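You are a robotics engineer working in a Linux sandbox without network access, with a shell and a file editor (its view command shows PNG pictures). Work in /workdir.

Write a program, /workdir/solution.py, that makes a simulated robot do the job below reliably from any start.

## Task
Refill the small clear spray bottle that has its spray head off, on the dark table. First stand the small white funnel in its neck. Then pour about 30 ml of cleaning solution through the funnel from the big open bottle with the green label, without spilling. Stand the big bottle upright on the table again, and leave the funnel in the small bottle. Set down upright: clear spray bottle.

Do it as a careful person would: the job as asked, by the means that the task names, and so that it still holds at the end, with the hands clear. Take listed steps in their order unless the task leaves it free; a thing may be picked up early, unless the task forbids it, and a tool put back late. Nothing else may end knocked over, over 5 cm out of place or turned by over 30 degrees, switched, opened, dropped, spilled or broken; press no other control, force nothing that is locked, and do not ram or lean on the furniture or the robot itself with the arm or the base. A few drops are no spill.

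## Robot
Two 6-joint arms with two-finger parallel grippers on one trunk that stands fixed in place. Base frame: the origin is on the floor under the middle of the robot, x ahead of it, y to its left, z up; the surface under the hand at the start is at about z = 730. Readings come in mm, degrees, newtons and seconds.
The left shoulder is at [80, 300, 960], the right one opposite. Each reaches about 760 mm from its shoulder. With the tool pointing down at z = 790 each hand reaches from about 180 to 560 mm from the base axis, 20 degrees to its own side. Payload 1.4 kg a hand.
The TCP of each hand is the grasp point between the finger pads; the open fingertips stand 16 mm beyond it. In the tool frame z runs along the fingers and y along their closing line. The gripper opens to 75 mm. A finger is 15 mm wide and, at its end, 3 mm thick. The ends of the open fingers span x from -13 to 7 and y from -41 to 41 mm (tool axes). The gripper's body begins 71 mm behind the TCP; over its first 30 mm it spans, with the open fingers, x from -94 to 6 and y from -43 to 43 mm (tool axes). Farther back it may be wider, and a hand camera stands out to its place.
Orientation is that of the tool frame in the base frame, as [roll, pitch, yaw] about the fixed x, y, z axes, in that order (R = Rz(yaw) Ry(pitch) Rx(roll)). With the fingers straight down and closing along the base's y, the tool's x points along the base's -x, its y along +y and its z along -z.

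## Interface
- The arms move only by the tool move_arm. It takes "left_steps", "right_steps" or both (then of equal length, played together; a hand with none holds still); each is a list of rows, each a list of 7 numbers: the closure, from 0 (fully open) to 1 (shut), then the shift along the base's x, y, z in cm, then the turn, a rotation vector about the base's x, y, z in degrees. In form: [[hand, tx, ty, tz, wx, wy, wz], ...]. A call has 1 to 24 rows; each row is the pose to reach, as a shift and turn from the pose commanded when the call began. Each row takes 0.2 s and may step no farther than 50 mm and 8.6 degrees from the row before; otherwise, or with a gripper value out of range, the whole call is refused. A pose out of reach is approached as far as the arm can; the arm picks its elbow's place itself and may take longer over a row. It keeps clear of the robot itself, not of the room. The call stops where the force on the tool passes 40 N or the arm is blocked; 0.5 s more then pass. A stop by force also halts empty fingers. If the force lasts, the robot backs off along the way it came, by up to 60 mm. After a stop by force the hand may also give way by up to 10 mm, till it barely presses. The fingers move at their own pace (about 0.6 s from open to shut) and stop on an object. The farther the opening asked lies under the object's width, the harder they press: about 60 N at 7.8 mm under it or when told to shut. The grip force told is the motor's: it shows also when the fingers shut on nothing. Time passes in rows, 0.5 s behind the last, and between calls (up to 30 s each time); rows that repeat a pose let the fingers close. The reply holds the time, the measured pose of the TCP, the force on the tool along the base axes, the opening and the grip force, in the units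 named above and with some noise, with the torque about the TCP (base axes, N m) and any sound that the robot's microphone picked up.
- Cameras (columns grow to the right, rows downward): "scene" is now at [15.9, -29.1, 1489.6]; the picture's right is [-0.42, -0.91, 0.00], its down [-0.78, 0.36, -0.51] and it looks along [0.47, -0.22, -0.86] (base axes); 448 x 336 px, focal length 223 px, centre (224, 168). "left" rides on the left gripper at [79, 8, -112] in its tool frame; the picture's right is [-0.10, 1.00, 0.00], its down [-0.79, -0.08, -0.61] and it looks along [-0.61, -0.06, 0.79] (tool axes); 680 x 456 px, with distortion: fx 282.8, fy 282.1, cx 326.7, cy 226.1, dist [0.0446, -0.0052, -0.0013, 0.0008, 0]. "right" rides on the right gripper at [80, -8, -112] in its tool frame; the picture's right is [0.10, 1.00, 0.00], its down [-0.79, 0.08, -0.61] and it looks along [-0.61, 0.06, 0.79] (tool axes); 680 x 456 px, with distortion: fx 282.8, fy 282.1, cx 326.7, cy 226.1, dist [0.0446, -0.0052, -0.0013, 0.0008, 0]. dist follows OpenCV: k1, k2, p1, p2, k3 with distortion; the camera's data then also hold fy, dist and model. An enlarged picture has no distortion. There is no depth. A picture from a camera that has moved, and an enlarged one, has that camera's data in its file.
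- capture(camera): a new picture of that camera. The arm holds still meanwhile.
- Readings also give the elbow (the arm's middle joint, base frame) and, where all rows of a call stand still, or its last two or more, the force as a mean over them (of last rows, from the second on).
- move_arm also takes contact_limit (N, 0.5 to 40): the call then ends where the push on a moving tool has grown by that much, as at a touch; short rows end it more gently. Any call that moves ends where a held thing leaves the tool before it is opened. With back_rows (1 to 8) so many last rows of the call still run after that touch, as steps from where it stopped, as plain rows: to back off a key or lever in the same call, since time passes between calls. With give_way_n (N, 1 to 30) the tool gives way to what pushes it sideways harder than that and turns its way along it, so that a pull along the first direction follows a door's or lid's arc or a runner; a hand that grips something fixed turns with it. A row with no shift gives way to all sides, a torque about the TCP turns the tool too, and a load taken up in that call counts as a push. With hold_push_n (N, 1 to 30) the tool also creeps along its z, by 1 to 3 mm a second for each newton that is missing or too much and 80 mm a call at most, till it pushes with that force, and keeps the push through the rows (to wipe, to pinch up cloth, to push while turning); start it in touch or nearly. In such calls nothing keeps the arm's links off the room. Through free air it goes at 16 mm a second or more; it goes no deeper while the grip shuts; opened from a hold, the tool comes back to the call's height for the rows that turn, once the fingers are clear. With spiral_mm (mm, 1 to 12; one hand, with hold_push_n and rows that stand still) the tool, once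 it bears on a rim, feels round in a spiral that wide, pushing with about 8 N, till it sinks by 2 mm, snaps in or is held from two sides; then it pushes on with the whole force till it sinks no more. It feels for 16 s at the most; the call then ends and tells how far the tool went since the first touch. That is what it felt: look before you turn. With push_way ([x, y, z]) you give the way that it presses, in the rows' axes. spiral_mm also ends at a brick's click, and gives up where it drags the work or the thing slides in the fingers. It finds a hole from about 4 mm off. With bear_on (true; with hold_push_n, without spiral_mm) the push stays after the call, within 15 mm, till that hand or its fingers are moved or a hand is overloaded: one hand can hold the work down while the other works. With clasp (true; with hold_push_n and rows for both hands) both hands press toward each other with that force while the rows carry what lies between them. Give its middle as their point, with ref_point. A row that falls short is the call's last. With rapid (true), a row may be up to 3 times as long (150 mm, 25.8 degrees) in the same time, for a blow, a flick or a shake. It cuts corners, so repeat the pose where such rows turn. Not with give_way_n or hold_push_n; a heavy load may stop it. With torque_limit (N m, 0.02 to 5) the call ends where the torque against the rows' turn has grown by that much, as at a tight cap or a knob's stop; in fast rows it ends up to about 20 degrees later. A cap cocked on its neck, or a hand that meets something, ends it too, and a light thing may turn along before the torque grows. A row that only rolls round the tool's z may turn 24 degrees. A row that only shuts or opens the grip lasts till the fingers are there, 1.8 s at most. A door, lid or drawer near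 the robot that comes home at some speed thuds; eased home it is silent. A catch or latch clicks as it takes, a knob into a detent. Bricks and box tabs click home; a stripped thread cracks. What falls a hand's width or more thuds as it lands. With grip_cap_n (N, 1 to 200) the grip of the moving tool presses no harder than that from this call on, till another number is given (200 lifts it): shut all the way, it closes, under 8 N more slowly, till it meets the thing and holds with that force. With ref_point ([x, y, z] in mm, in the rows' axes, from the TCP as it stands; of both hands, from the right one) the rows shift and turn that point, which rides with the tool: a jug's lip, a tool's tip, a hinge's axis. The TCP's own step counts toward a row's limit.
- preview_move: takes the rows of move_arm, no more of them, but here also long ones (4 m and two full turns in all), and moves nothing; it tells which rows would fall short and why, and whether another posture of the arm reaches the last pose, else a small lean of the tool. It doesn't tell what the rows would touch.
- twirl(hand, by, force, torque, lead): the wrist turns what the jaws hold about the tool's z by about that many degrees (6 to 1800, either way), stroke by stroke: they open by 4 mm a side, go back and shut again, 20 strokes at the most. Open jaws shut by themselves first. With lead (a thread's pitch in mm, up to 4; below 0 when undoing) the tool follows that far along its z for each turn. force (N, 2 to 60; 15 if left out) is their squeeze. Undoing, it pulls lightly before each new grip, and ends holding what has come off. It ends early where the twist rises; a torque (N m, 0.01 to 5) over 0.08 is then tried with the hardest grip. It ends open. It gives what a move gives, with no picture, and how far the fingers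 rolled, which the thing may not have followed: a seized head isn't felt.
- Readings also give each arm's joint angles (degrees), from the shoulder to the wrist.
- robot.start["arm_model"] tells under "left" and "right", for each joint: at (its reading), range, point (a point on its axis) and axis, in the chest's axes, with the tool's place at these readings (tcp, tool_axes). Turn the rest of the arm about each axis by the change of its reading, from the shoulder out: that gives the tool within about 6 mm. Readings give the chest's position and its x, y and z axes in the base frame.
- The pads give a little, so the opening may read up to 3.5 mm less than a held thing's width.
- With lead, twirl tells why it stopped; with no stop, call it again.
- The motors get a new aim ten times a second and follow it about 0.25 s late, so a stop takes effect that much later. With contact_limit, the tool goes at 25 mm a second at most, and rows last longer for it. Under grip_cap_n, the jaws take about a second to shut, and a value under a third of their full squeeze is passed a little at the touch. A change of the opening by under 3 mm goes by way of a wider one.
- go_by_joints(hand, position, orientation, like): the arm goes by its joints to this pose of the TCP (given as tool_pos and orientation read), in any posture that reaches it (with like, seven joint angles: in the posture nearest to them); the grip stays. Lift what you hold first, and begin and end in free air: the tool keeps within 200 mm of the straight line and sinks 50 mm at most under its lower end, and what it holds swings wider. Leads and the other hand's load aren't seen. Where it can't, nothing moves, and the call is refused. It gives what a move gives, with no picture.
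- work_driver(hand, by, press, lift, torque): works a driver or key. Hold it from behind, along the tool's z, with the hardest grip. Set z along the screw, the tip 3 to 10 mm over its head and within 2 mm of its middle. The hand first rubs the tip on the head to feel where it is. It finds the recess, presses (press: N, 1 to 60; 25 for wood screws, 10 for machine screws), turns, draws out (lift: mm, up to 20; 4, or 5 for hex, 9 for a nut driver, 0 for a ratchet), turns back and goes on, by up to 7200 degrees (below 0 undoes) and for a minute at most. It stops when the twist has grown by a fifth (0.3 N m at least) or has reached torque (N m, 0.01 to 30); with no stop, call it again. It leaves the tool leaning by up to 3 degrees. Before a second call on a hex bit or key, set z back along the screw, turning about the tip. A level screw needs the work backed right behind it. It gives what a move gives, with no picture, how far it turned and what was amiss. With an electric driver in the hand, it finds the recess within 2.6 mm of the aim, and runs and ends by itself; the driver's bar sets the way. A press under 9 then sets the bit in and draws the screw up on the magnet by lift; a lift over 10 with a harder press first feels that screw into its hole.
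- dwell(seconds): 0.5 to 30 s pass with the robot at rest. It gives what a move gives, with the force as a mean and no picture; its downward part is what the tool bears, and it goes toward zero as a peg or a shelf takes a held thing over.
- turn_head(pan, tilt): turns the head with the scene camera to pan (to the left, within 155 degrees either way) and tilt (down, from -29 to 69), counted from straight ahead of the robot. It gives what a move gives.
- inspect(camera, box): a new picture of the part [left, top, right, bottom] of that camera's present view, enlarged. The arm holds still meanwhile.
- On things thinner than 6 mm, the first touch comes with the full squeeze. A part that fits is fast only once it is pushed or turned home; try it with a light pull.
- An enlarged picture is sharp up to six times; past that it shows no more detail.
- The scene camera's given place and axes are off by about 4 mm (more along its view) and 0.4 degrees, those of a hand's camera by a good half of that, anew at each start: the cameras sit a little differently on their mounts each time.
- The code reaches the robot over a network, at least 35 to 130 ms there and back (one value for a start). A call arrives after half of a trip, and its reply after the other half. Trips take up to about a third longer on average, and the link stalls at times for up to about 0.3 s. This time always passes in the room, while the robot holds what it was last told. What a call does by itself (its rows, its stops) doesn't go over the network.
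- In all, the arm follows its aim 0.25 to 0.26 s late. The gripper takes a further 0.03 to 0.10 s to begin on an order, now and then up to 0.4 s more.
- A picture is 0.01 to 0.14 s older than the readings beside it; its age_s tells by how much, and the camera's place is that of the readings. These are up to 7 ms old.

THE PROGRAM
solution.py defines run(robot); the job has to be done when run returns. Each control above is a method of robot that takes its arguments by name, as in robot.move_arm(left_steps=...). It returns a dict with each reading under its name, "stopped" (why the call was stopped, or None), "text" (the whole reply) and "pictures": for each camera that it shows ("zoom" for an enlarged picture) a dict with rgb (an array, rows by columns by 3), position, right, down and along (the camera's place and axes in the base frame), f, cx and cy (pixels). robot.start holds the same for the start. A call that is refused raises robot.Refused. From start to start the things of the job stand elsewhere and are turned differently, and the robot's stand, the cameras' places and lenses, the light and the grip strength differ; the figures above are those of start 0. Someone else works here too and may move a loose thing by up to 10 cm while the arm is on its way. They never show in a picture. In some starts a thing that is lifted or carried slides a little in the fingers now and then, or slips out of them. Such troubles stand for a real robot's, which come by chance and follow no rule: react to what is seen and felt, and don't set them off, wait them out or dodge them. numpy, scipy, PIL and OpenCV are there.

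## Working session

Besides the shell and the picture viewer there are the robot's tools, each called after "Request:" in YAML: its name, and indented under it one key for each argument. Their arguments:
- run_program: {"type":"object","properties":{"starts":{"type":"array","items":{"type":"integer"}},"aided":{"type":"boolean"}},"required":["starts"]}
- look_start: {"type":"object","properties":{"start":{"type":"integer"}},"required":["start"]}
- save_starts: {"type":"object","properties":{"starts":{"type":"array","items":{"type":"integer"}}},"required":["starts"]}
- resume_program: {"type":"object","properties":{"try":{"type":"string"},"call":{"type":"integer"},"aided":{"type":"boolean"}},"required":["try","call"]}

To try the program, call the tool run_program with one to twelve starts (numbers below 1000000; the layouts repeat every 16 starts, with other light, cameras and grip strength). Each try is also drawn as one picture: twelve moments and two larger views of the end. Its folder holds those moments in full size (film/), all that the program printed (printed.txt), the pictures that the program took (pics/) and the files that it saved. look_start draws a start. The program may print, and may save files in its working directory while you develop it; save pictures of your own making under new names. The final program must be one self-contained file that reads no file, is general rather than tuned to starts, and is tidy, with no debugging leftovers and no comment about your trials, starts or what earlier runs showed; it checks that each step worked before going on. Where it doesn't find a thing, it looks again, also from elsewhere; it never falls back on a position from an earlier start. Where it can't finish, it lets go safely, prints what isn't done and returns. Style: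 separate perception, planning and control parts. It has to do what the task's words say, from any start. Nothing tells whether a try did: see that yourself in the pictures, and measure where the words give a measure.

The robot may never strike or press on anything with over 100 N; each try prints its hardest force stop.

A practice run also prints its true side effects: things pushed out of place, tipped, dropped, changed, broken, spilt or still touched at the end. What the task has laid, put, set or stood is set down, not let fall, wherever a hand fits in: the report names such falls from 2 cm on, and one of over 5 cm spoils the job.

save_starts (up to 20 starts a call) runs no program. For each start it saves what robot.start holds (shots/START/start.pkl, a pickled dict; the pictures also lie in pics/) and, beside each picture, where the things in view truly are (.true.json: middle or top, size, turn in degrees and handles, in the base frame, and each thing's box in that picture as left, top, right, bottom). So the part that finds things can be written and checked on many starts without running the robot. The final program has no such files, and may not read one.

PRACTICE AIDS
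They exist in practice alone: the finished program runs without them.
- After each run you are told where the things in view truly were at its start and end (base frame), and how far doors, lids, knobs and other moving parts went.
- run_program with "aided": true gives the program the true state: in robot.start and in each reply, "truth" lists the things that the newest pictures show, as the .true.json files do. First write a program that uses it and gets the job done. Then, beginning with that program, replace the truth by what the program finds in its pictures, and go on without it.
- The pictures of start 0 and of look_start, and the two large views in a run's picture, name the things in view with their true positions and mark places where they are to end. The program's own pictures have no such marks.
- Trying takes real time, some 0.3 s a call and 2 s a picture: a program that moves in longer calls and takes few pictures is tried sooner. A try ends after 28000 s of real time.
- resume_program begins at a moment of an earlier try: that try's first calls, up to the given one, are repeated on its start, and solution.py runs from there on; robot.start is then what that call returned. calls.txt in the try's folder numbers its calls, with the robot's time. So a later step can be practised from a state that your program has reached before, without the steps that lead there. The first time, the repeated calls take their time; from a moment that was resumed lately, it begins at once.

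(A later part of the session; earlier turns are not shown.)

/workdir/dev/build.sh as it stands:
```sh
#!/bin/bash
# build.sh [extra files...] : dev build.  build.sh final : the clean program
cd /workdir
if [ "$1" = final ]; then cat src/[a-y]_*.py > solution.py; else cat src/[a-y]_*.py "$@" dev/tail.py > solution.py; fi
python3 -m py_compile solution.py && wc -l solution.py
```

```bash
cd /workdir; cat src/g_job.py
```

```text
# ======================================================================================
# The job
# ======================================================================================

WANTED_ML, ENOUGH_ML = 30.0, 26.0
FLOW = 3.6  # ml a second; a thinner stream may run down the bottle's outside
AFTERFLOW = 1.7  # seconds of flow that follow the last look, on average
FUNNEL_FORCE, BIG_FORCE = 12.0, 50.0
BIG_WEIGHT = 2.4
SPOUT_AIMS = (-0.7, -0.7, -2.0, 0.6, -3.0)  # ahead of the neck's middle; a hand that meets the rim yields forward
ATTEMPTS = 14


def millilitres(level):
    """What the spray bottle holds at a level."""
    return max(1.02 * (level - 3.5), 0.0)


def trend(marks):
    """The rate and the latest value of a line through some (time, value) marks."""
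    times, values = np.transpose(marks)
    return np.polyfit(times - times[-1], values, 1) if len(marks) > 1 else (0.0, values[0])


class Job:
    def __init__(self, robot):
        self.robot, self.rig = robot, Rig(robot)
        self.hands = self.rig.hands
        self.scene = self.room = None
        self.shunned = ()
        self.least_gap = 6.0
        self.doubt = 38.0  # how far the head and a hand may disagree on a place
        self.poured = 0.0

    # ---- Looking round and getting about ----

    def raise_hands(self):
        for hand in self.hands.values():
            if hand.pose.p[2] < TABLE_Z + 220:
                hand.go(hand.pose.shifted(50 * UP), 150, learn=False)
            hand.follow(joint_line(hand.joints, park_posture(hand.arm))[1:], learn=False)

    def survey(self):
        """Finds the things of the job with the head's camera, turning the head if some are missing."""
        held = {hand.load.shape for hand in self.hands.values() if hand.load}
        shapes = (SMALL, BIG) if FUNNEL in held else (FUNNEL, SMALL, READY, BIG)
        for pan, tilt in ((0, 69), (-30, 60), (30, 60), (0, 50)):
            overview = self.rig.turn_head(pan, tilt)
            table = table_outline(overview) if self.scene is None else self.scene.table
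            corners = np.array([[x, y, z] for x in (150, 850) for y in (-450, 450) for z in (TABLE_Z, TABLE_Z + 160)])
            self.scene = read_scene(self.rig.head.panorama(corners, overview), table, shapes)
            if self.room is None:
                self.room = room_border(table, np.vstack([self.body(hand) for hand in self.hands.values()]))
            found = {shape for shape, _ in self.scene.things} | held
            if BIG in found and (READY in found or {FUNNEL, SMALL} <= found):
                return
        raise Impasse("the funnel or a bottle can't be seen")

    def holder(self):
        return next((hand for hand in self.hands.values() if hand.load), None)

    def body(self, hand):
        return hand.arm.body(hand.joints, hand_balls(hand.opening))

    def space(self, hand):
        space = Space(hand.arm, self.scene, self.room, self.body(self.rig.other(hand)), hand_balls(hand.opening),
                      shunned=self.shunned, least_gap=self.least_gap)
        if hand.load is None:
            return space
        return replace(space, scene=self.scene.without(hand.load.shape), held=thing_balls(hand.load.shape, hand.load.held))

    def plan(self, planner):
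        return planner({side: self.space(hand) for side, hand in self.hands.items()},
                       {side: hand.camera.mount.p for side, hand in self.hands.items()})

    def travel(self, hand, posture):
        level_axis = hand.load.held.axis if hand.load and hand.load.shape is BIG else None
        path = route(self.space(hand), hand.joints, posture, level_axis)
        if path is None:
            raise Trouble(f"the {hand.side} arm has no clear way")
        hand.follow(path[1:], 150 if level_axis is None else 100, learn=False)

    def parked(self, hand):
        return np.abs(hand.joints - park_posture(hand.arm)).max() < 4

    def calibrate(self, hand):
        for pitch in (33, 20):
            if not hand.camera.calibrated:
                self.travel(hand, park_posture(hand.arm, pitch))
                hand.camera.calibrate()

    def sight(self, hand, shape, guess, reach):
        """Looks at a thing with a hand's camera. One that has been moved calls for a new plan."""
        known = self.scene.place_of(shape)
        as_seen = Pose(guess.foot, turn(turn_between(known.axis, guess.axis)))
        others = [(other, Place(place.foot - known.foot, place.axis).out_of(as_seen)) for other, place in self.scene.without(shape).things]
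        place = hand.camera.sight(shape, guess, reach, others)
        if np.linalg.norm(place.foot[:2] - known.foot[:2]) > self.doubt:
            self.doubt += 8
            raise Trouble(f"the {shape.name} seems to have been moved")
        return place

    # ---- Taking and letting go ----

    def approach(self, hand, shape, pick, steps, within):
        """Brings the open fingers round a thing, going on to the next step only when in line with it."""
        self.calibrate(hand)
        self.travel(hand, pick.posture)
        place, stage = self.sight(hand, shape, self.scene.place_of(shape), 40), 0
        for count in range(len(steps) + 6):
            hand.go(pick.how.pose(place, *steps[stage]), 70, learn=count > 0)
            place = self.sight(hand, shape, place, 10)
            miss = np.abs(hand.pose.into(pick.how.pose(place, *steps[stage]).p))
            if stage + 1 == len(steps) and np.all(miss < np.array(within) * max(1 + 0.3 * (count - len(steps)), 1)):
                return place
            if stage + 1 < len(steps) and miss[1] < (9 if stage == 0 else 3.5) and miss.max() < 20:
                stage += 1
        raise Trouble(f"the fingers can't be brought round the {shape.name}")

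    def grasp(self, hand, shape, place, force, above):
        hand.set_opening(2 * shape.radius + 5, 2, force)
        hand.set_opening(2 * shape.radius - 14, 6)
        hand.load = Load(shape, place.into(hand.pose), place, above)
        hand.check_load(strict=shape is FUNNEL)

    def release(self, hand):
        width, hand.load = 2 * hand.load.shape.radius, None
        hand.set_opening(min(width + 16, FULL_OPENING), 5)

    def draw_back(self, hand):
        space = self.space(hand)
        if hand.pose.p[2] < TABLE_Z + 190 and space.gap(hand.joints[None])[0] < 40:
            hand.go(way_out(space, hand.pose) or hand.pose, 50, learn=False)

    def put_back(self, hand):
        load = hand.load
        while load.way_back:
            hand.go(load.way_back[-1], 60, learn=False)
            load.way_back = load.way_back[:-1]
        if np.linalg.norm(hand.load_place().foot - load.origin.foot) > 45:
            self.travel(hand, load.above)
        self.set_down(hand)

    def set_down(self, hand):
        """Sets the held thing down on its origin and lets go."""
        load = hand.load
        for gap in (40, 10, -1):
            if gap < 0 or hand.check_load(strict=False).foot[2] > load.origin.foot[2] + gap:
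                hand.go(hand.pose_for(Place(load.origin.foot + gap * UP, load.origin.axis)), 60 if gap > 0 else 20)
        load.weight = 0.0
        hand.go(hand.pose.shifted(-2 * UP), 20, learn=False)
        self.release(hand)

    def clear(self, hand):
        """Stands the big bottle back if this hand holds it, and takes the hand out of the head's view."""
        if hand.load and not hand.holds():
            print(f"The {hand.load.shape.name} has slipped out of the fingers.")
            hand.load = None
        if hand.load and hand.load.shape is BIG:
            self.put_back(hand)
        if hand.load is None and hand.opening < FULL_OPENING - 3:
            hand.set_opening(FULL_OPENING)
        if not self.parked(hand):
            self.draw_back(hand)
            self.travel(hand, park_posture(hand.arm))

    def clear_hands(self):
        first, second = sorted(self.hands.values(), key=lambda hand: (hand.load is None, hand.pose.p[2]))
        with suppress(Trouble):  # the second hand may be in its way
            self.clear(first)
        self.clear(second)
        self.clear(first)

    # ---- The funnel ----

    def seat_funnel(self):
        hand = self.holder()
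        if hand is None:
            plan = self.plan(plan_seating)
            if plan is None:
                return self.shift_funnel()
            hand = self.take_funnel(*plan[:2])
        seatings = plan_funnel_seating(self.space(hand), hand.camera.mount.p, hand.load.held)
        hand.load.uses += 1
        if not seatings or hand.load.uses > 3:
            self.put_back(hand)
            raise Trouble("this grip can't bring the funnel to the spray bottle")
        self.insert_funnel(hand, self.face_neck(hand, seatings))
        self.scene = self.scene.without(FUNNEL, SMALL).including(READY, self.scene.place_of(SMALL))
        self.release(hand)

    def shift_funnel(self):
        plan = self.plan(plan_funnel_shift)
        if plan is None:
            raise Impasse("no hand can bring the funnel to the spray bottle")
        hand, move = self.take_funnel(*plan[:2]), plan[2]
        hand.load.origin, hand.load.above = moved(hand.load.origin, *move.how), move.posture
        self.scene = self.scene.including(FUNNEL, moved(self.scene.place_of(FUNNEL), *move.how))
        self.put_back(hand)

    def take_funnel(self, side, pick):
        hand = self.hands[side]
        funnel = self.approach(hand, FUNNEL, pick, FUNNEL_APPROACH[1:], (2.5, 1.0, 2.5))
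        self.grasp(hand, FUNNEL, funnel, FUNNEL_FORCE, pick.posture)
        hand.go(hand.pose.shifted(20 * UP), 40, learn=False)
        hand.go(pick.how.pose(funnel, 50, 35), 90, learn=False)
        return hand

    def funnel_and_bottle(self, hand, small, reach, lean):
        """The place of the held funnel and a sighting of the spray bottle below it, from one picture."""
        view = hand.camera.zoom(np.vstack([FUNNEL.surface(hand.load_place()), SMALL.surface(small)]), 0.8 * reach + 3)
        funnel = hand.check_load(view, strict=reach > 20)
        FUNNEL.hide(view, funnel)
        return funnel, locate(view, SMALL, small, reach, lean)

    def face_neck(self, hand, seatings):
        """Goes above the spray bottle with a heading in which no glare lies behind it. Returns its place."""
        def look(seating):
            self.travel(hand, seating.posture)
            return self.funnel_and_bottle(hand, self.scene.place_of(SMALL), 40, 4.0)[1]

        tried = []
        for seating in seatings:
            if len(tried) < 3 and all(angle_between(heading(seating.how), heading(other.how)) > 40 for other, _ in tried):
                tried.append((seating, look(seating)))
                if tried[-1][1].good and tried[-1][1].match > 0.84:
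                    break
        seating, sighting = max(tried, key=lambda pair: pair[1].match)
        sighting = sighting if seating is tried[-1][0] else look(seating)
        if not sighting.good:
            raise Trouble("the spray bottle isn't where it was")
        return sighting.place

    def insert_funnel(self, hand, small):
        """Lowers the held funnel's spout into the neck, aiming a little differently after each miss."""
        above = hand.pose_for(Place(small.at(SMALL.height + 20), small.axis))
        drift = hand.drift(above, small.axis)
        hand.go(above.shifted(drift), 45)
        small, ahead = Place(small.foot + drift, small.axis), unit(np.cross(hand.pose.R[:, 1], UP))
        for offset in SPOUT_AIMS:
            if self.thread_spout(hand, small, offset * ahead):
                return
            tip = upright_frame(small, SMALL.height).into(hand.load_place().foot)
            hand.go(hand.pose.shifted((14 - tip[2]) * small.axis), 20, learn=False)
        raise Trouble("the funnel won't go into the neck")

    def thread_spout(self, hand, small, offset):
        """Creeps down with a look after each step. Gives up where the hand stalls or the bottle yields."""
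        heights, places = [], []
        for _ in range(30):
            funnel, sighting = self.funnel_and_bottle(hand, small, 8 if places else 14, 0.6)
            if sighting.seen < 0.1 or sighting.match < 0.5:
                return False
            small, mouth = sighting.place, upright_frame(sighting.place, SMALL.height)
            tip = mouth.into(funnel.foot)
            heights, places = heights + [hand.pose.p[2]], places + [small]
            stalled = len(heights) > 2 and heights[-3] - heights[-1] < 1.0 and tip[2] < 7
            inside, to_seat = tip[2] < -3 and np.linalg.norm(tip[:2]) < 3.5, tip[2] + SMALL.height - SEAT
            if inside and to_seat < (12 if stalled else 4.5):
                return True
            yields = angle_between(small.axis, places[0].axis) > 1.6 or np.linalg.norm(mouth.p - places[-2:][0].at(SMALL.height)) > 2.3
            if stalled or (not inside and (tip[2] < -3 or (yields and tip[2] < 4))):
                return False
            miss = mouth.out([0, 0, tip[2]]) + (0 if inside else offset) - funnel.foot
            descent = min(7, to_seat - 1) if inside else np.clip(0.3 * tip[2], 2, 5)
            if not inside and tip[2] < 5 and np.linalg.norm(miss) > 2.6:
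                if tip[2] < 1.5:
                    return False
                descent, heights = 0.0, []
            hand.creep(0.5 * miss - descent * small.axis)
        return False

    # ---- The pour ----

    def fill(self):
        plan = self.plan(plan_filling)
        if plan is None:
            raise Impasse("no hand can pour from the solution bottle")
        side, pick, pour, lookout = plan
        hand = self.hands[side]
        watcher = self.rig.other(hand)
        self.calibrate(hand)
        self.travel(watcher, lookout.posture)
        ready = self.scene.place_of(READY)
        watched = watcher.camera.sight(READY, ready, 15 + 0.12 * np.linalg.norm(ready.foot - watcher.camera.frame().p))
        self.take_big(hand, pick)
        rim = self.bring_to_funnel(hand, pour)
        self.pour(hand, pour.how, rim, self.gauge(watcher, watched))
        self.put_back(hand)

    def take_big(self, hand, pick):
        big = self.approach(hand, BIG, pick, BIG_APPROACH, (4.0, 1.5, 3.0))
        self.grasp(hand, BIG, big, BIG_FORCE, pick.postures[-1])
        hand.load.weight = BIG_WEIGHT
        for step, speed in zip(BIG_LIFT, (30, 70, 90)):
            hand.go(pick.how.pose(big, *step), speed)
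        hand.check_load(strict=False)

    def bring_to_funnel(self, hand, pour):
        """Brings the bottle's lip over the funnel. Returns the funnel's rim as this hand finds it."""
        self.travel(hand, pour.posture)
        load, ready, reach = hand.load, self.scene.place_of(READY), 40
        for _ in range(3):
            big = hand.check_load()
            view = hand.camera.zoom(READY.surface(ready), 0.8 * reach + 3)
            BIG.hide(view, big, 2.0)
            sighting = locate(view, READY, ready, reach)
            if not sighting.good:
                raise Trouble("the spray bottle isn't where it was")
            ready, reach = sighting.place, 10
            bottle, funnel = fit_apart(view, ready)
            rim = Pose(funnel.place.at(READY.height), upright_frame(bottle.place).R)
            peek = pour.how.peek(load.held, rim)
            if np.linalg.norm(peek.p - hand.pose.p) < 6:
                break
            hand.go(peek, 50)
        rim = rim.shifted(hand.drift(pour.how.pose(load.held, rim, 80), rim.R[:, 2]))
        for pose in pour.how.entry(load.held, rim):
            load.way_back += (hand.pose,)
            hand.go(pose, 60)
        hand.check_load(strict=False)
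        return rim

    def gauge(self, watcher, watched):
        """A function that measures the spray bottle's content, which has to stand where it was watched."""
        ready = watcher.camera.sight(READY, watched, 10)
        if np.any(np.abs(watcher.camera.frame().into([ready.at(64), watched.at(64)]).T @ [1, -1]) > (6, 6, 20)):
            raise Trouble("the spray bottle has been moved")
        points = np.vstack([READY.surface(ready), ready.at(165)])
        first = watcher.camera.zoom(points, 8)
        gauge = Gauge(first, fit_apart(first, ready)[0].place)
        return lambda: millilitres(gauge.level(watcher.camera.zoom(points, 8)))

    def pour(self, hand, pour, rim, content):
        """Pours in one go or more, and measures after each when the funnel has run dry."""
        tilt = 70.0
        for steepest in range(86, 94):
            tilt = self.tip_over(hand, pour, rim, content, tilt, steepest)
            hand.go(pour.pose(hand.load.held, rim, tilt - 9), 150, learn=False)
            self.rig.wait(3.0)
            self.poured = content() or self.poured
            if self.poured >= ENOUGH_ML:
                return
            hand.check_load(strict=False)
            tilt = max(tilt - 5.0, 68.0)
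        raise Impasse("too little runs out of the solution bottle")

    def tip_over(self, hand, pour, rim, content, tilt, steepest):
        """Tips the bottle on little by little, till the level and its rise tell that it is enough or the bottle slides."""
        marks = [(self.rig.time, self.poured)]
        while True:
            rate, amount = trend(marks[-4:])
            if amount + AFTERFLOW * rate >= WANTED_ML or tilt >= steepest + (3 if rate > 1 else 0):
                return tilt
            tilt += np.clip(0.38 + 0.14 * (FLOW - rate), 0, 0.7) if self.poured > 0 else 1.0
            hand.go(pour.pose(hand.load.held, rim, tilt), 30, learn=tilt < 76)
            if hand.notice_slide():
                return tilt
            self.poured = max(self.poured, content())
            marks.append((self.rig.time, self.poured))

    # ---- The whole ----

    def undone(self):
        """What is still to be done, as far as is known."""
        seated = self.scene is not None and self.scene.place_of(READY) is not None
        standing_up = self.scene is not None and self.scene.place_of(BIG) is not None and self.holder() is None
        checks = ((seated, "the funnel isn't seen in the spray bottle"),
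                  (self.poured >= ENOUGH_ML, f"only {self.poured:.0f} ml have been poured"),
                  (standing_up, "the solution bottle isn't seen standing free on the table"))
        return [text for done, text in checks if not done]

    def next_step(self):
        """Looks round and does the next thing. Returns whether all is done."""
        if self.room is None:
            self.raise_hands()
        else:
            self.clear_hands()
        self.survey()
        if self.scene.place_of(READY) is None:
            self.seat_funnel()
        elif self.poured < ENOUGH_ML:
            self.fill()
        else:
            return True
        return False

    def let_go(self):
        hand = self.holder()
        if hand and hand.holds():
            self.put_back(hand)
        if self.room is not None:
            self.clear_hands()
        return True

    def persist(self, action, attempts):
        """Repeats an action till it tells that it is through. Returns whether it got there."""
        while attempts > 0:
            try:
                if action():
                    return True
                attempts -= 1
            except (Trouble, self.robot.Refused) as trouble:
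                print(f"Trouble: {trouble}.")
                attempts -= getattr(trouble, "attempts", 1)
                self.shunned += tuple(hand.pose for hand in self.hands.values())
                self.least_gap -= 4.0 * isinstance(trouble, Impasse)
        return False


def run(robot):
    job = Job(robot)
    if job.persist(job.next_step, ATTEMPTS):
        print(f"Done: the funnel stands in the spray bottle, which holds about {job.poured:.0f} ml.")
    else:
        job.persist(job.let_go, 3)
        print(f"Not done: {'; '.join(job.undone()) or 'the end could not be checked'}.")
```

```bash
cd /workdir; cat src/f_ctl.py; cat dev/tail.py
```

```text
# ======================================================================================
# Control
# ======================================================================================

class Trouble(Exception):
    """A step didn't work out."""
    attempts = 1  # how many of the job's attempts it uses up


class Impasse(Trouble):
    """No way on can be seen, and trying again is unlikely to find one."""
    attempts = 4


# How far each joint's command has to lead before friction lets the joint move,
# and how far the joint gives to a torque (degrees to the newton metre).
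FRICTION_LEAD = np.array([0.19, 0.48, 0.38, 0.30, 0.24, 0.21])
COMPLIANCE = np.array([0.8, 0.8, 0.8, 7.3, 7.3, 7.3])
SWINGS = (-50, -30, -14, 14, 30, 50)  # by which a held thing may have turned between the pads


class Camera:
    """Takes enlarged pictures of a place; frame() tells where the camera is."""

    def __init__(self, rig, name):
        picture = rig.robot.start["pictures"][name]
        self.rig, self.name, self.lens = rig, name, View(picture)
        self.bend = picture.get("dist", [0.0])[0]

    def frame(self):
        return self.lens.frame

    def pixels(self, points):
        local = self.frame().into(points)
        flat = local[:, :2] / np.maximum(local[:, 2:], 1.0)
        return self.lens.centre + self.lens.f * flat * (1 + self.bend * np.minimum(np.sum(flat ** 2, 1, keepdims=True), 3))

    def picture(self, box):
        box = [int(round(edge)) for edge in box]
        return self.placed(View(self.rig.robot.inspect(camera=self.name, box=box)["pictures"]["zoom"]))

    def zoom(self, points=None, margin=0.0):
        """A picture of some points and a margin round them, or of the whole view."""
        size = np.array(self.lens.size, float)
        middle, half = size / 2, size / 2
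        if points is not None:
            pixels = self.pixels(points)
            low, high = np.clip(pixels.min(0), 0, size), np.clip(pixels.max(0), 0, size)
            margin *= self.lens.f / max(self.frame().into(points.mean(0))[2], 60)
            half = size * np.clip(((high - low + 2 * margin) / size).max(), 1 / 6, 1) / 2
            middle = np.clip((low + high) / 2, half, size - half)
        return self.rig.masked(self.picture((*(middle - half), *(middle + half))), self.name)

    def panorama(self, points, overview):
        """One large picture of some points, joined from pictures enlarged four times."""
        size = np.array(self.lens.size)
        tile, pixels = size // 4, np.clip(self.pixels(points), 0, size)
        counts = np.clip(np.ceil(np.ptp(pixels, axis=0) / tile), 1, 4).astype(int)
        corner = np.clip((pixels.min(0) + pixels.max(0) - counts * tile) // 2, 0, size - counts * tile)
        corners = [[corner + tile * (column, row) for column in range(counts[0])] for row in range(counts[1])]
        tiles = [[self.picture((*low, *(low + tile))) for low in row] for row in corners]
        return self.rig.masked(joined(tiles, overview), self.name)

    def sight(self, shape, guess, reach, others=()):
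        """Where a thing is that should be within reach of a guess; others are (shape, place) of what may hide it."""
        for _ in range(2):
            view = self.zoom(shape.surface(guess), 0.8 * reach + 3)
            hide_nearer(view, others, guess)
            sighting = locate(view, shape, guess, reach)
            if sighting.good:
                return sighting.place
            reach += 20
        raise Trouble(f"the {shape.name} isn't where it was")

    def placed(self, view):
        self.lens.frame = view.frame
        return view


class HandCamera(Camera):
    def __init__(self, rig, hand):
        super().__init__(rig, hand.side)
        self.hand, self.calibrated = hand, False
        self.mount = Pose(hand.pose.into(self.lens.frame.p), hand.pose.R.T @ self.lens.frame.R)

    def frame(self):
        return Pose(self.hand.pose.out(self.mount.p), self.hand.pose.R @ self.mount.R)

    def placed(self, view):
        view.frame = self.frame()
        return view

    def calibrate(self):
        """Corrects the camera's place on the hand by where it sees the fingertips."""
        tips = Fingertips(self.hand.pose, self.hand.opening)
        view = self.zoom(tips.points, 12)
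        view.hidden[:] = 0
        sighting = fit(view, tips, search(view, tips, tips.place, 7), tips.place, 2.0, 0.001, loose=1.5)
        if sighting.match > 0.6:
            self.mount = self.mount.shifted((tips.place.foot - sighting.place.foot) @ self.hand.pose.R)
            self.calibrated = True


@dataclass
class Load:
    """A held thing: its place in the tool's frame and its weight in N.

    It goes back to its origin by the poses of way_back, the last first, and by the posture above.
    """
    shape: Shape
    held: Place
    origin: Place
    above: np.ndarray
    way_back: tuple = ()
    weight: float = 0.0
    uses: int = 0  # how often a step has been begun with this grip


class Hand:
    """One arm and its gripper. Commands lead each joint by its friction and by its sag under a load."""

    def __init__(self, rig, side):
        self.rig, self.side = rig, side
        self.arm = Arm(rig.robot.start, side)
        self.read(rig.robot.start)
        self.aim, self.command = self.pose, self.joints
        self.leads = np.array([-FRICTION_LEAD, FRICTION_LEAD])
        self.closure = 0.0
        self.load = None
        self.camera = HandCamera(rig, self)

    def read(self, reply):
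        self.pose = Pose(np.array(reply[f"{self.side}_tool_pos"], float),
                         Rotation.from_euler("xyz", reply[f"{self.side}_orientation"], degrees=True).as_matrix())
        rounded = np.array(reply[f"{self.side}_joint angles"], float)[JOINTS]
        self.joints = self.arm.solve([self.pose], rounded)[0][0]
        self.opening = float(reply[f"{self.side}_opening"])
        self.grip_force = float(reply[f"{self.side}_grip_force"])
        self.force = np.array(reply[f"{self.side}_wrist_force"], float)

    def send(self, poses, closures=None, **options):
        """Plays one row for each pose. Where the robot won't go on, the hand goes back a little the way it came."""
        if not poses[0].near(self.aim, 45, 8):
            self.send([self.aim.toward(poses[0], part) for part in np.linspace(0, 1, 13)[1:]])
        way = [self.aim, *poses]
        reply = self.rows(poses, closures or [self.closure] * len(poses), **options)
        if reply["stopped"]:
            raise Trouble(f"the {self.side} arm was {reply['stopped']}")
        if "out of reach" in reply["text"]:
            self.rows([next((pose for pose in way if pose.near(self.pose, 40, 7)), self.pose)], [self.closure])
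            self.command = self.joints
            raise Trouble(f"the {self.side} arm can't go on")

    def rows(self, poses, closures, **options):
        rows = [[float(value) for value in (closure, *(pose.p - self.aim.p) / 10, *turn_vector(pose.R @ self.aim.R.T))]
                for pose, closure in zip(poses, closures)]
        reply = self.rig.take(self.rig.robot.move_arm(**{f"{self.side}_steps": rows}, **options))
        self.aim, self.closure = poses[-1], closures[-1]
        if reply["stopped"] or "out of reach" in reply["text"]:
            self.aim, self.command = self.pose, self.joints
        return reply

    def sag(self, path):
        """How far the held thing's weight bends each joint in some postures."""
        if self.load is None:
            return np.zeros_like(path)
        p, R, pivots, axes = self.arm.chain(path)
        lever = (p + R @ self.load.held.at(0.35 * self.load.shape.height))[:, None] - pivots
        return COMPLIANCE * np.sum(np.cross(lever / 1000, -self.load.weight * UP) * axes, -1)

    def play(self, path, learn=True):
        """One call through a few postures. With learn, the leads are corrected by how it ended."""
        start, anchor, way, commands = self.joints, self.joints, np.zeros(6), [self.command]
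        for joints, sag in zip(path, self.sag(path)):
            moving = np.abs(joints - anchor) > 0.06
            way, anchor = np.where(moving, np.sign(joints - anchor), way), np.where(moving, joints, anchor)
            led = np.clip(anchor + np.where(way > 0, self.leads[1], self.leads[0]) - sag, *(self.arm.limits + [0.3, -0.3]).T)
            commands.append(np.where(way != 0, led, commands[-1]))
        self.send(self.arm.poses(commands[1:]))
        self.command, lag = commands[-1], anchor - self.joints
        if np.abs(lag).max() > 5:
            raise Trouble(f"the {self.side} arm lags behind")
        if learn:
            concerned = np.array([way < 0, way > 0]) | (np.abs(anchor - start) > 3)
            self.leads += np.where(concerned & (np.abs(lag) > 0.08), np.clip(0.6 * lag, -1.0, 1.0), 0)

    def follow(self, path, speed=150.0, learn=True):
        """Goes along a path of joint angles, easing in and out; speed is the hand's, in mm/s."""
        path = np.vstack([self.joints, path])
        p, R = self.arm.chain(path)[:2]
        steps = np.maximum(np.linalg.norm(np.diff(p, axis=0), axis=1),
                           6 * np.linalg.norm(turn_vector(R[1:] @ R[:-1].transpose(0, 2, 1)), axis=1))
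        bends = np.abs(np.diff(path, axis=0)).max(1) * np.interp(self.arm.slack(path[1:]), (10, 40), (8, 2.5))
        run = np.r_[0, np.cumsum(np.maximum(steps, bends) + 1e-6)]
        rows = run[-1] / (0.2 * min(speed, 170))
        calls = int(rows / 18) + 1
        count = min(int(np.ceil(1.2 * rows / calls)) + 1, 24)
        pace = np.minimum(np.minimum(np.arange(count) + 1, count - np.arange(count) - 0.5), 3.0)
        for call in range(calls):
            marks = (call + np.cumsum(pace) / pace.sum()) * run[-1] / calls
            self.play(np.array([np.interp(marks, run, column) for column in path.T]).T, learn)

    def go(self, pose, speed=60.0, learn=True):
        """Goes straight to a pose, or nearly to one that is just out of reach."""
        path = straight(self.arm, [self.pose, self.arm.within_reach(pose, self.joints)], self.joints)
        if path is None:
            raise Trouble(f"the {self.side} arm can't reach {np.round(pose.p)}")
        self.follow(path[1:], speed, learn)

    def creep(self, shift):
        """Goes on by a few millimetres. A joint that keeps its way keeps its lead, so the hand doesn't jerk."""
        step = self.arm.solve([self.pose.shifted(shift)], self.joints)[0][0] - self.joints
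        onward = step * (self.command - self.joints - self.leads.mean(0)) > 0
        turned_back = self.joints + step + 0.8 * np.where(step > 0, self.leads[1], self.leads[0])
        command = np.where(onward, self.command + step, np.where(np.abs(step) > 0.04, turned_back, self.command))
        self.send(self.arm.poses(np.linspace(self.command, command, 4)[1:]))
        self.command = command

    def set_opening(self, opening, rows=2, force=None):
        closures = np.linspace(self.closure, np.clip(1 - opening / FULL_OPENING, 0, 1), rows + 1)[1:]
        options = {} if force is None else {"grip_cap_n": force}
        self.send([self.aim] * rows, list(closures), **options)

    def load_place(self):
        return self.load.held.out_of(self.pose)

    def holds(self):
        return self.load is not None and self.opening > 2 * self.load.shape.radius - 8

    def check_load(self, view=None, strict=True):
        """Looks how the held thing lies in the fingers now. Returns its place. Unless strict, it need only be felt."""
        shape, guess = self.load.shape, self.load_place()
        view = view or self.camera.zoom(shape.surface(guess), 10)
        sightings = [fit(view, shape, guess, guess, 4, 6, loose) for loose in (2.5, 8.0)]
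        if max(sighting.match for sighting in sightings) < 0.65:
            swung = [self.load.held.out_of(self.pose.turned(angle * self.pose.R[:, 1], self.pose.p)) for angle in SWINGS]
            sightings += [fit(view, shape, place, place, 6, 8, 8.0) for place in swung]
        sighting = max(sightings, key=lambda fitted: fitted.match * min(fitted.seen / sightings[0].seen if sightings[0].seen else 1, 1))
        if not self.holds() or (strict and not sighting.good):
            raise Trouble(f"the {shape.name} isn't in the fingers as it should be")
        if sighting.good:
            self.load.held = sighting.place.into(self.pose)
        return self.load_place()

    def notice_slide(self):
        """Whether the held thing's top has clearly moved in the fingers. Only then is its new place taken."""
        held, top = self.load.held, self.load.shape.height
        self.check_load(strict=False)
        if np.linalg.norm(self.load.held.at(top) - held.at(top)) < 4.0:
            self.load.held = held
        return self.load.held is not held

    def drift(self, pose, vertical):
        """How far things will seem to shift on the way to a pose, as the hand leans by as much as the vertical seems to."""
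        way = pose.p - self.pose.p
        return turn(turn_between(vertical, UP)) @ way - way

    def pose_for(self, place):
        """The tool's pose that brings the held thing to a place."""
        now = self.load_place()
        return self.pose.turned(turn_between(now.axis, place.axis), now.foot).shifted(place.foot - now.foot)


class Rig:
    """The robot: two hands and the head's camera."""

    def __init__(self, robot):
        self.robot, self.time = robot, 0.0
        self.hands = {side: Hand(self, side) for side in ("left", "right")}
        self.head = Camera(self, "scene")

    def take(self, reply):
        for hand in self.hands.values():
            hand.read(reply)
        self.time = float(reply["t"])
        return reply

    def wait(self, seconds):
        self.take(self.robot.dwell(seconds=seconds))

    def other(self, hand):
        return self.hands[OTHER[hand.side]]

    def turn_head(self, pan, tilt):
        self.take(self.robot.turn_head(pan=float(pan), tilt=float(tilt)))
        return self.head.zoom()

    def masked(self, view, camera):
        """Marks what the robot itself hides in a view."""
        view.hide(np.array([[x, y, z] for x, y, z in np.stack(np.meshgrid(*np.transpose(BEAM)), -1).reshape(-1, 3)]))
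        for hand in self.hands.values():
            margin = 1.5 if camera == hand.side else 6.0
            for hull in finger_hulls(hand.opening):
                view.hide(hand.pose.out(hull), margin)
            if camera != hand.side:
                centres, radii = hand.arm.balls(hand.joints, hand_balls(hand.opening))
                view.hide_balls(centres[0][radii > 11.9], radii[radii > 11.9] + margin)
        return view


# ---- dev instrumentation ----
import pickle as _pk, time as _time, traceback as _tb, json as _json
np.set_printoptions(suppress=True,precision=1,linewidth=200)
_FITS=[]; _CALLS=[]; _TRUTH={}; _NOW=[0.0]; _VIEWS=[]
def _pack(view):
    if not hasattr(view,'_id'):
        view._id=len(_VIEWS)
        _VIEWS.append(dict(jpg=cv2.imencode('.jpg',view.rgb[:,:,::-1].astype('u1'),[cv2.IMWRITE_JPEG_QUALITY,96,cv2.IMWRITE_JPEG_SAMPLING_FACTOR,cv2.IMWRITE_JPEG_SAMPLING_FACTOR_444])[1],p=view.frame.p,R=view.frame.R,f=view.f,centre=view.centre,call=len(_CALLS),t=_NOW[0],cam=_CALLS[-1][1].get('camera') if _CALLS else None))
    _VIEWS[view._id]['hidden']=cv2.imencode('.png',view.hidden)[1]
    return view._id
_fit=fit
def fit(view,shape,start,prior,*a,**k):
    r=_fit(view,shape,start,prior,*a,**k)
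    _FITS.append(dict(view=_pack(view),hidden=cv2.imencode('.png',view.hidden)[1],shape=shape.name,tips=getattr(shape,'points',None),start=(start.foot,start.axis),prior=(prior.foot,prior.axis),a=a,k=k,foot=r.place.foot,axis=r.place.axis,seen=r.seen,match=r.match,truth=dict(_TRUTH)))
    return r
_masked=Rig.masked
def _z(self,*a,**k):
    v=_masked(self,*a,**k); _pack(v); return v
Rig.masked=_z
class _Proxy:
    def __init__(s,r): s._r=r; s.start=r.start; s.Refused=r.Refused; s._see(r.start)
    def _see(s,r):
        _NOW[0]=r.get('t',_NOW[0])
        for t in r.get('truth',[]): _TRUTH[t['name']]=t
    def __getattr__(s,n):
        def call(**k):
            r=getattr(s._r,n)(**k); s._see(r)
            _CALLS.append((n,k,{a:b for a,b in r.items() if a!='pictures'}))
            extra=[l for l in r['text'].split('\n') if not l.startswith(('left_','right_','chest','head','t:','taken')) and 'joints allow' not in l and 'times; it has' not in l]
            if extra or r['stopped']: print('   [%d %s]'%(len(_CALLS),n),r['stopped'],extra)
            return r
        return call
_LOG=[]; _print=print
def print(*a): _LOG.append(' '.join(map(str,a))); _print(*a)
def dbg(*a): _LOG.append(' '.join(map(str,['%5.1f #%d f%d v%d'%(_NOW[0],len(_CALLS),len(_FITS),len(_VIEWS))]+[round(float(x),2) if isinstance(x,(float,np.floating)) else x for x in a])))
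def truth(n):
    t=_TRUTH.get({'F':'small white funnel','S':'white-topped spray bottle','B':'solution bottle'}[n]); return t and {k:v for k,v in t.items() if k not in('name','size')}
def _tr(n):
    t=truth(n); return '' if not t else '%s%s t%d'%(n,[int(x) for x in t['centre']],t['tilt'])
def _wrap(cls,name,after):
    f=getattr(cls,name)
    def g(self,*a,**k):
        r=f(self,*a,**k); after(self,r,*a,**k); return r
    setattr(cls,name,g)
def _pl(p): return '%s %s'%(p.foot,np.degrees(p.axis[:2]))
def _sm(): return 's%.2f m%.2f'%(_FITS[-1]['seen'],max(f['match'] for f in _FITS[-3:]))+(' (rigid %.2f cone %.2f body %.2f)'%tuple(f['match'] for f in _FITS[-3:]) if "bottle's body" in _FITS[-1]['shape'] else '')
_K={'funnel':'F','solution bottle':'B'}
_wrap(Job,'survey',lambda s,r: dbg('survey',[(a.name,b.foot[:2].round().tolist()) for a,b in s.scene.things]))
_wrap(Camera,'sight',lambda s,r,shape,*a: dbg('sight',s.name,shape.name,_pl(r),_sm(),_tr(_K.get(shape.name,'S'))))
_wrap(Hand,"check_load",lambda s,r,*a,**k: dbg('held',s.load.held.at(57 if s.load.shape is FUNNEL else 78),np.degrees(s.load.held.axis),_sm(),'open',s.opening,s.grip_force,'| at',r.at(s.load.shape.height/2),'t%.1f'%angle_between(r.axis,UP),_tr(_K[s.load.shape.name])))
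_wrap(Job,"funnel_and_bottle",lambda s,r,*a,**k: dbg('tip',upright_frame(r[1].place,94).into(r[0].foot),'a%.1f'%(upright_frame(r[1].place,94).into(r[0].foot)@unit(np.cross(a[0].pose.R[:,1],UP))),'small',_pl(r[1].place),_sm(),_tr('S')))
_wrap(Hand,'go',lambda s,r,pose,*a,**k: np.linalg.norm(s.pose.p-pose.p)>7 and dbg('   go err',s.pose.p-pose.p,turn_vector(s.pose.R@pose.R.T)))
_wrap(Gauge,'level',lambda s,r,v: dbg('level',r,_tr('B')))
_wrap(Job,'bring_to_funnel',lambda s,r,h,p: dbg('rim',r.p,np.degrees(r.R[:2,2]),_tr('F'),'centre-rim',h.load_place().at(78)-r.p))
_wrap(HandCamera,'calibrate',lambda s,r: dbg('calibrate',s.calibrated,s.mount.p,_sm()))
_wrap(Job,'travel',lambda s,r,h,q: dbg('travel',h.side,h.pose.p,'lag',h.joints-q))
def _how(c):
    if not isinstance(c,Choice): return c
    return '%.0f %s'%(c.score,str(c.how if not isinstance(c.how,tuple) else c.how[2:] or c.how).replace('np.int64',''))
_wrap(Job,'plan',lambda s,r,f: dbg('plan',r and [_how(c) for c in r]))
class _Replay:
    """Serves the first calls from an earlier try's log (for resume_program)."""
    def __init__(s,r,run,n):
        import glob
        d='/workdir/runs/'+run; L=_pk.load(open(d+'/log.pkl','rb'))
        def pic(f): p=_json.load(open(f[:-4]+'.json')); p['rgb']=cv2.imread(f)[:,:,::-1]; return p
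        s._r=r; s.Refused=r.Refused; s.start=dict(L['start'],pictures={c:pic(d+'/pics/000_%s.png'%c) for c in('left','right','scene')})
        s._calls=L['calls'][:n]; s._pics=sorted(glob.glob(d+'/pics/*_zoom.png')); s._pic=pic; s._aims={}
    def __getattr__(s,n):
        if not s._calls: return getattr(s._r,n)
        def call(**k):
            name,kk,r=s._calls.pop(0); assert name==n,(name,n,len(s._calls)); r=dict(r,pictures={})
            if n=='inspect': r['pictures']['zoom']=s._pic(s._pics.pop(0))
            for side,h in _RIG[0].hands.items():
                a=s._aims.setdefault(side,h.aim)
                if side+'_steps' in kk:
                    row=kk[side+'_steps'][-1]; s._aims[side]=Pose(a.p+10*np.array(row[1:4]),turn(row[4:])@a.R)
                if not s._calls:
                    assert n=='inspect'
                    print('replayed; aim off by',np.linalg.norm(h.aim.p-s._aims[side].p).round(2)); h.aim=s._aims[side]
            return r
        return call
_RIG=[]; _wrap(Rig,'__init__',lambda s,r,*a: _RIG.append(s))
_run=run
def run(robot):
    t0=_time.time()
    if 'REPLAY' in globals(): robot=_Replay(robot,*REPLAY)
    try: _run(_Proxy(robot))
    except SystemError: pass
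    except Exception: print(_tb.format_exc())
    _pk.dump(dict(fits=_FITS,views=_VIEWS,calls=_CALLS,truth=_TRUTH,start={a:b for a,b in robot.start.items() if a!='pictures'}),open('log.pkl','wb'))
    open('log.txt','w').write('\n'.join(_LOG)+'\n')
    print('real %.0f cpu %.0f'%(_time.time()-t0,_time.process_time()))
```

```bash
cd /workdir; dev/build.sh
```

```text
1968 solution.py
```

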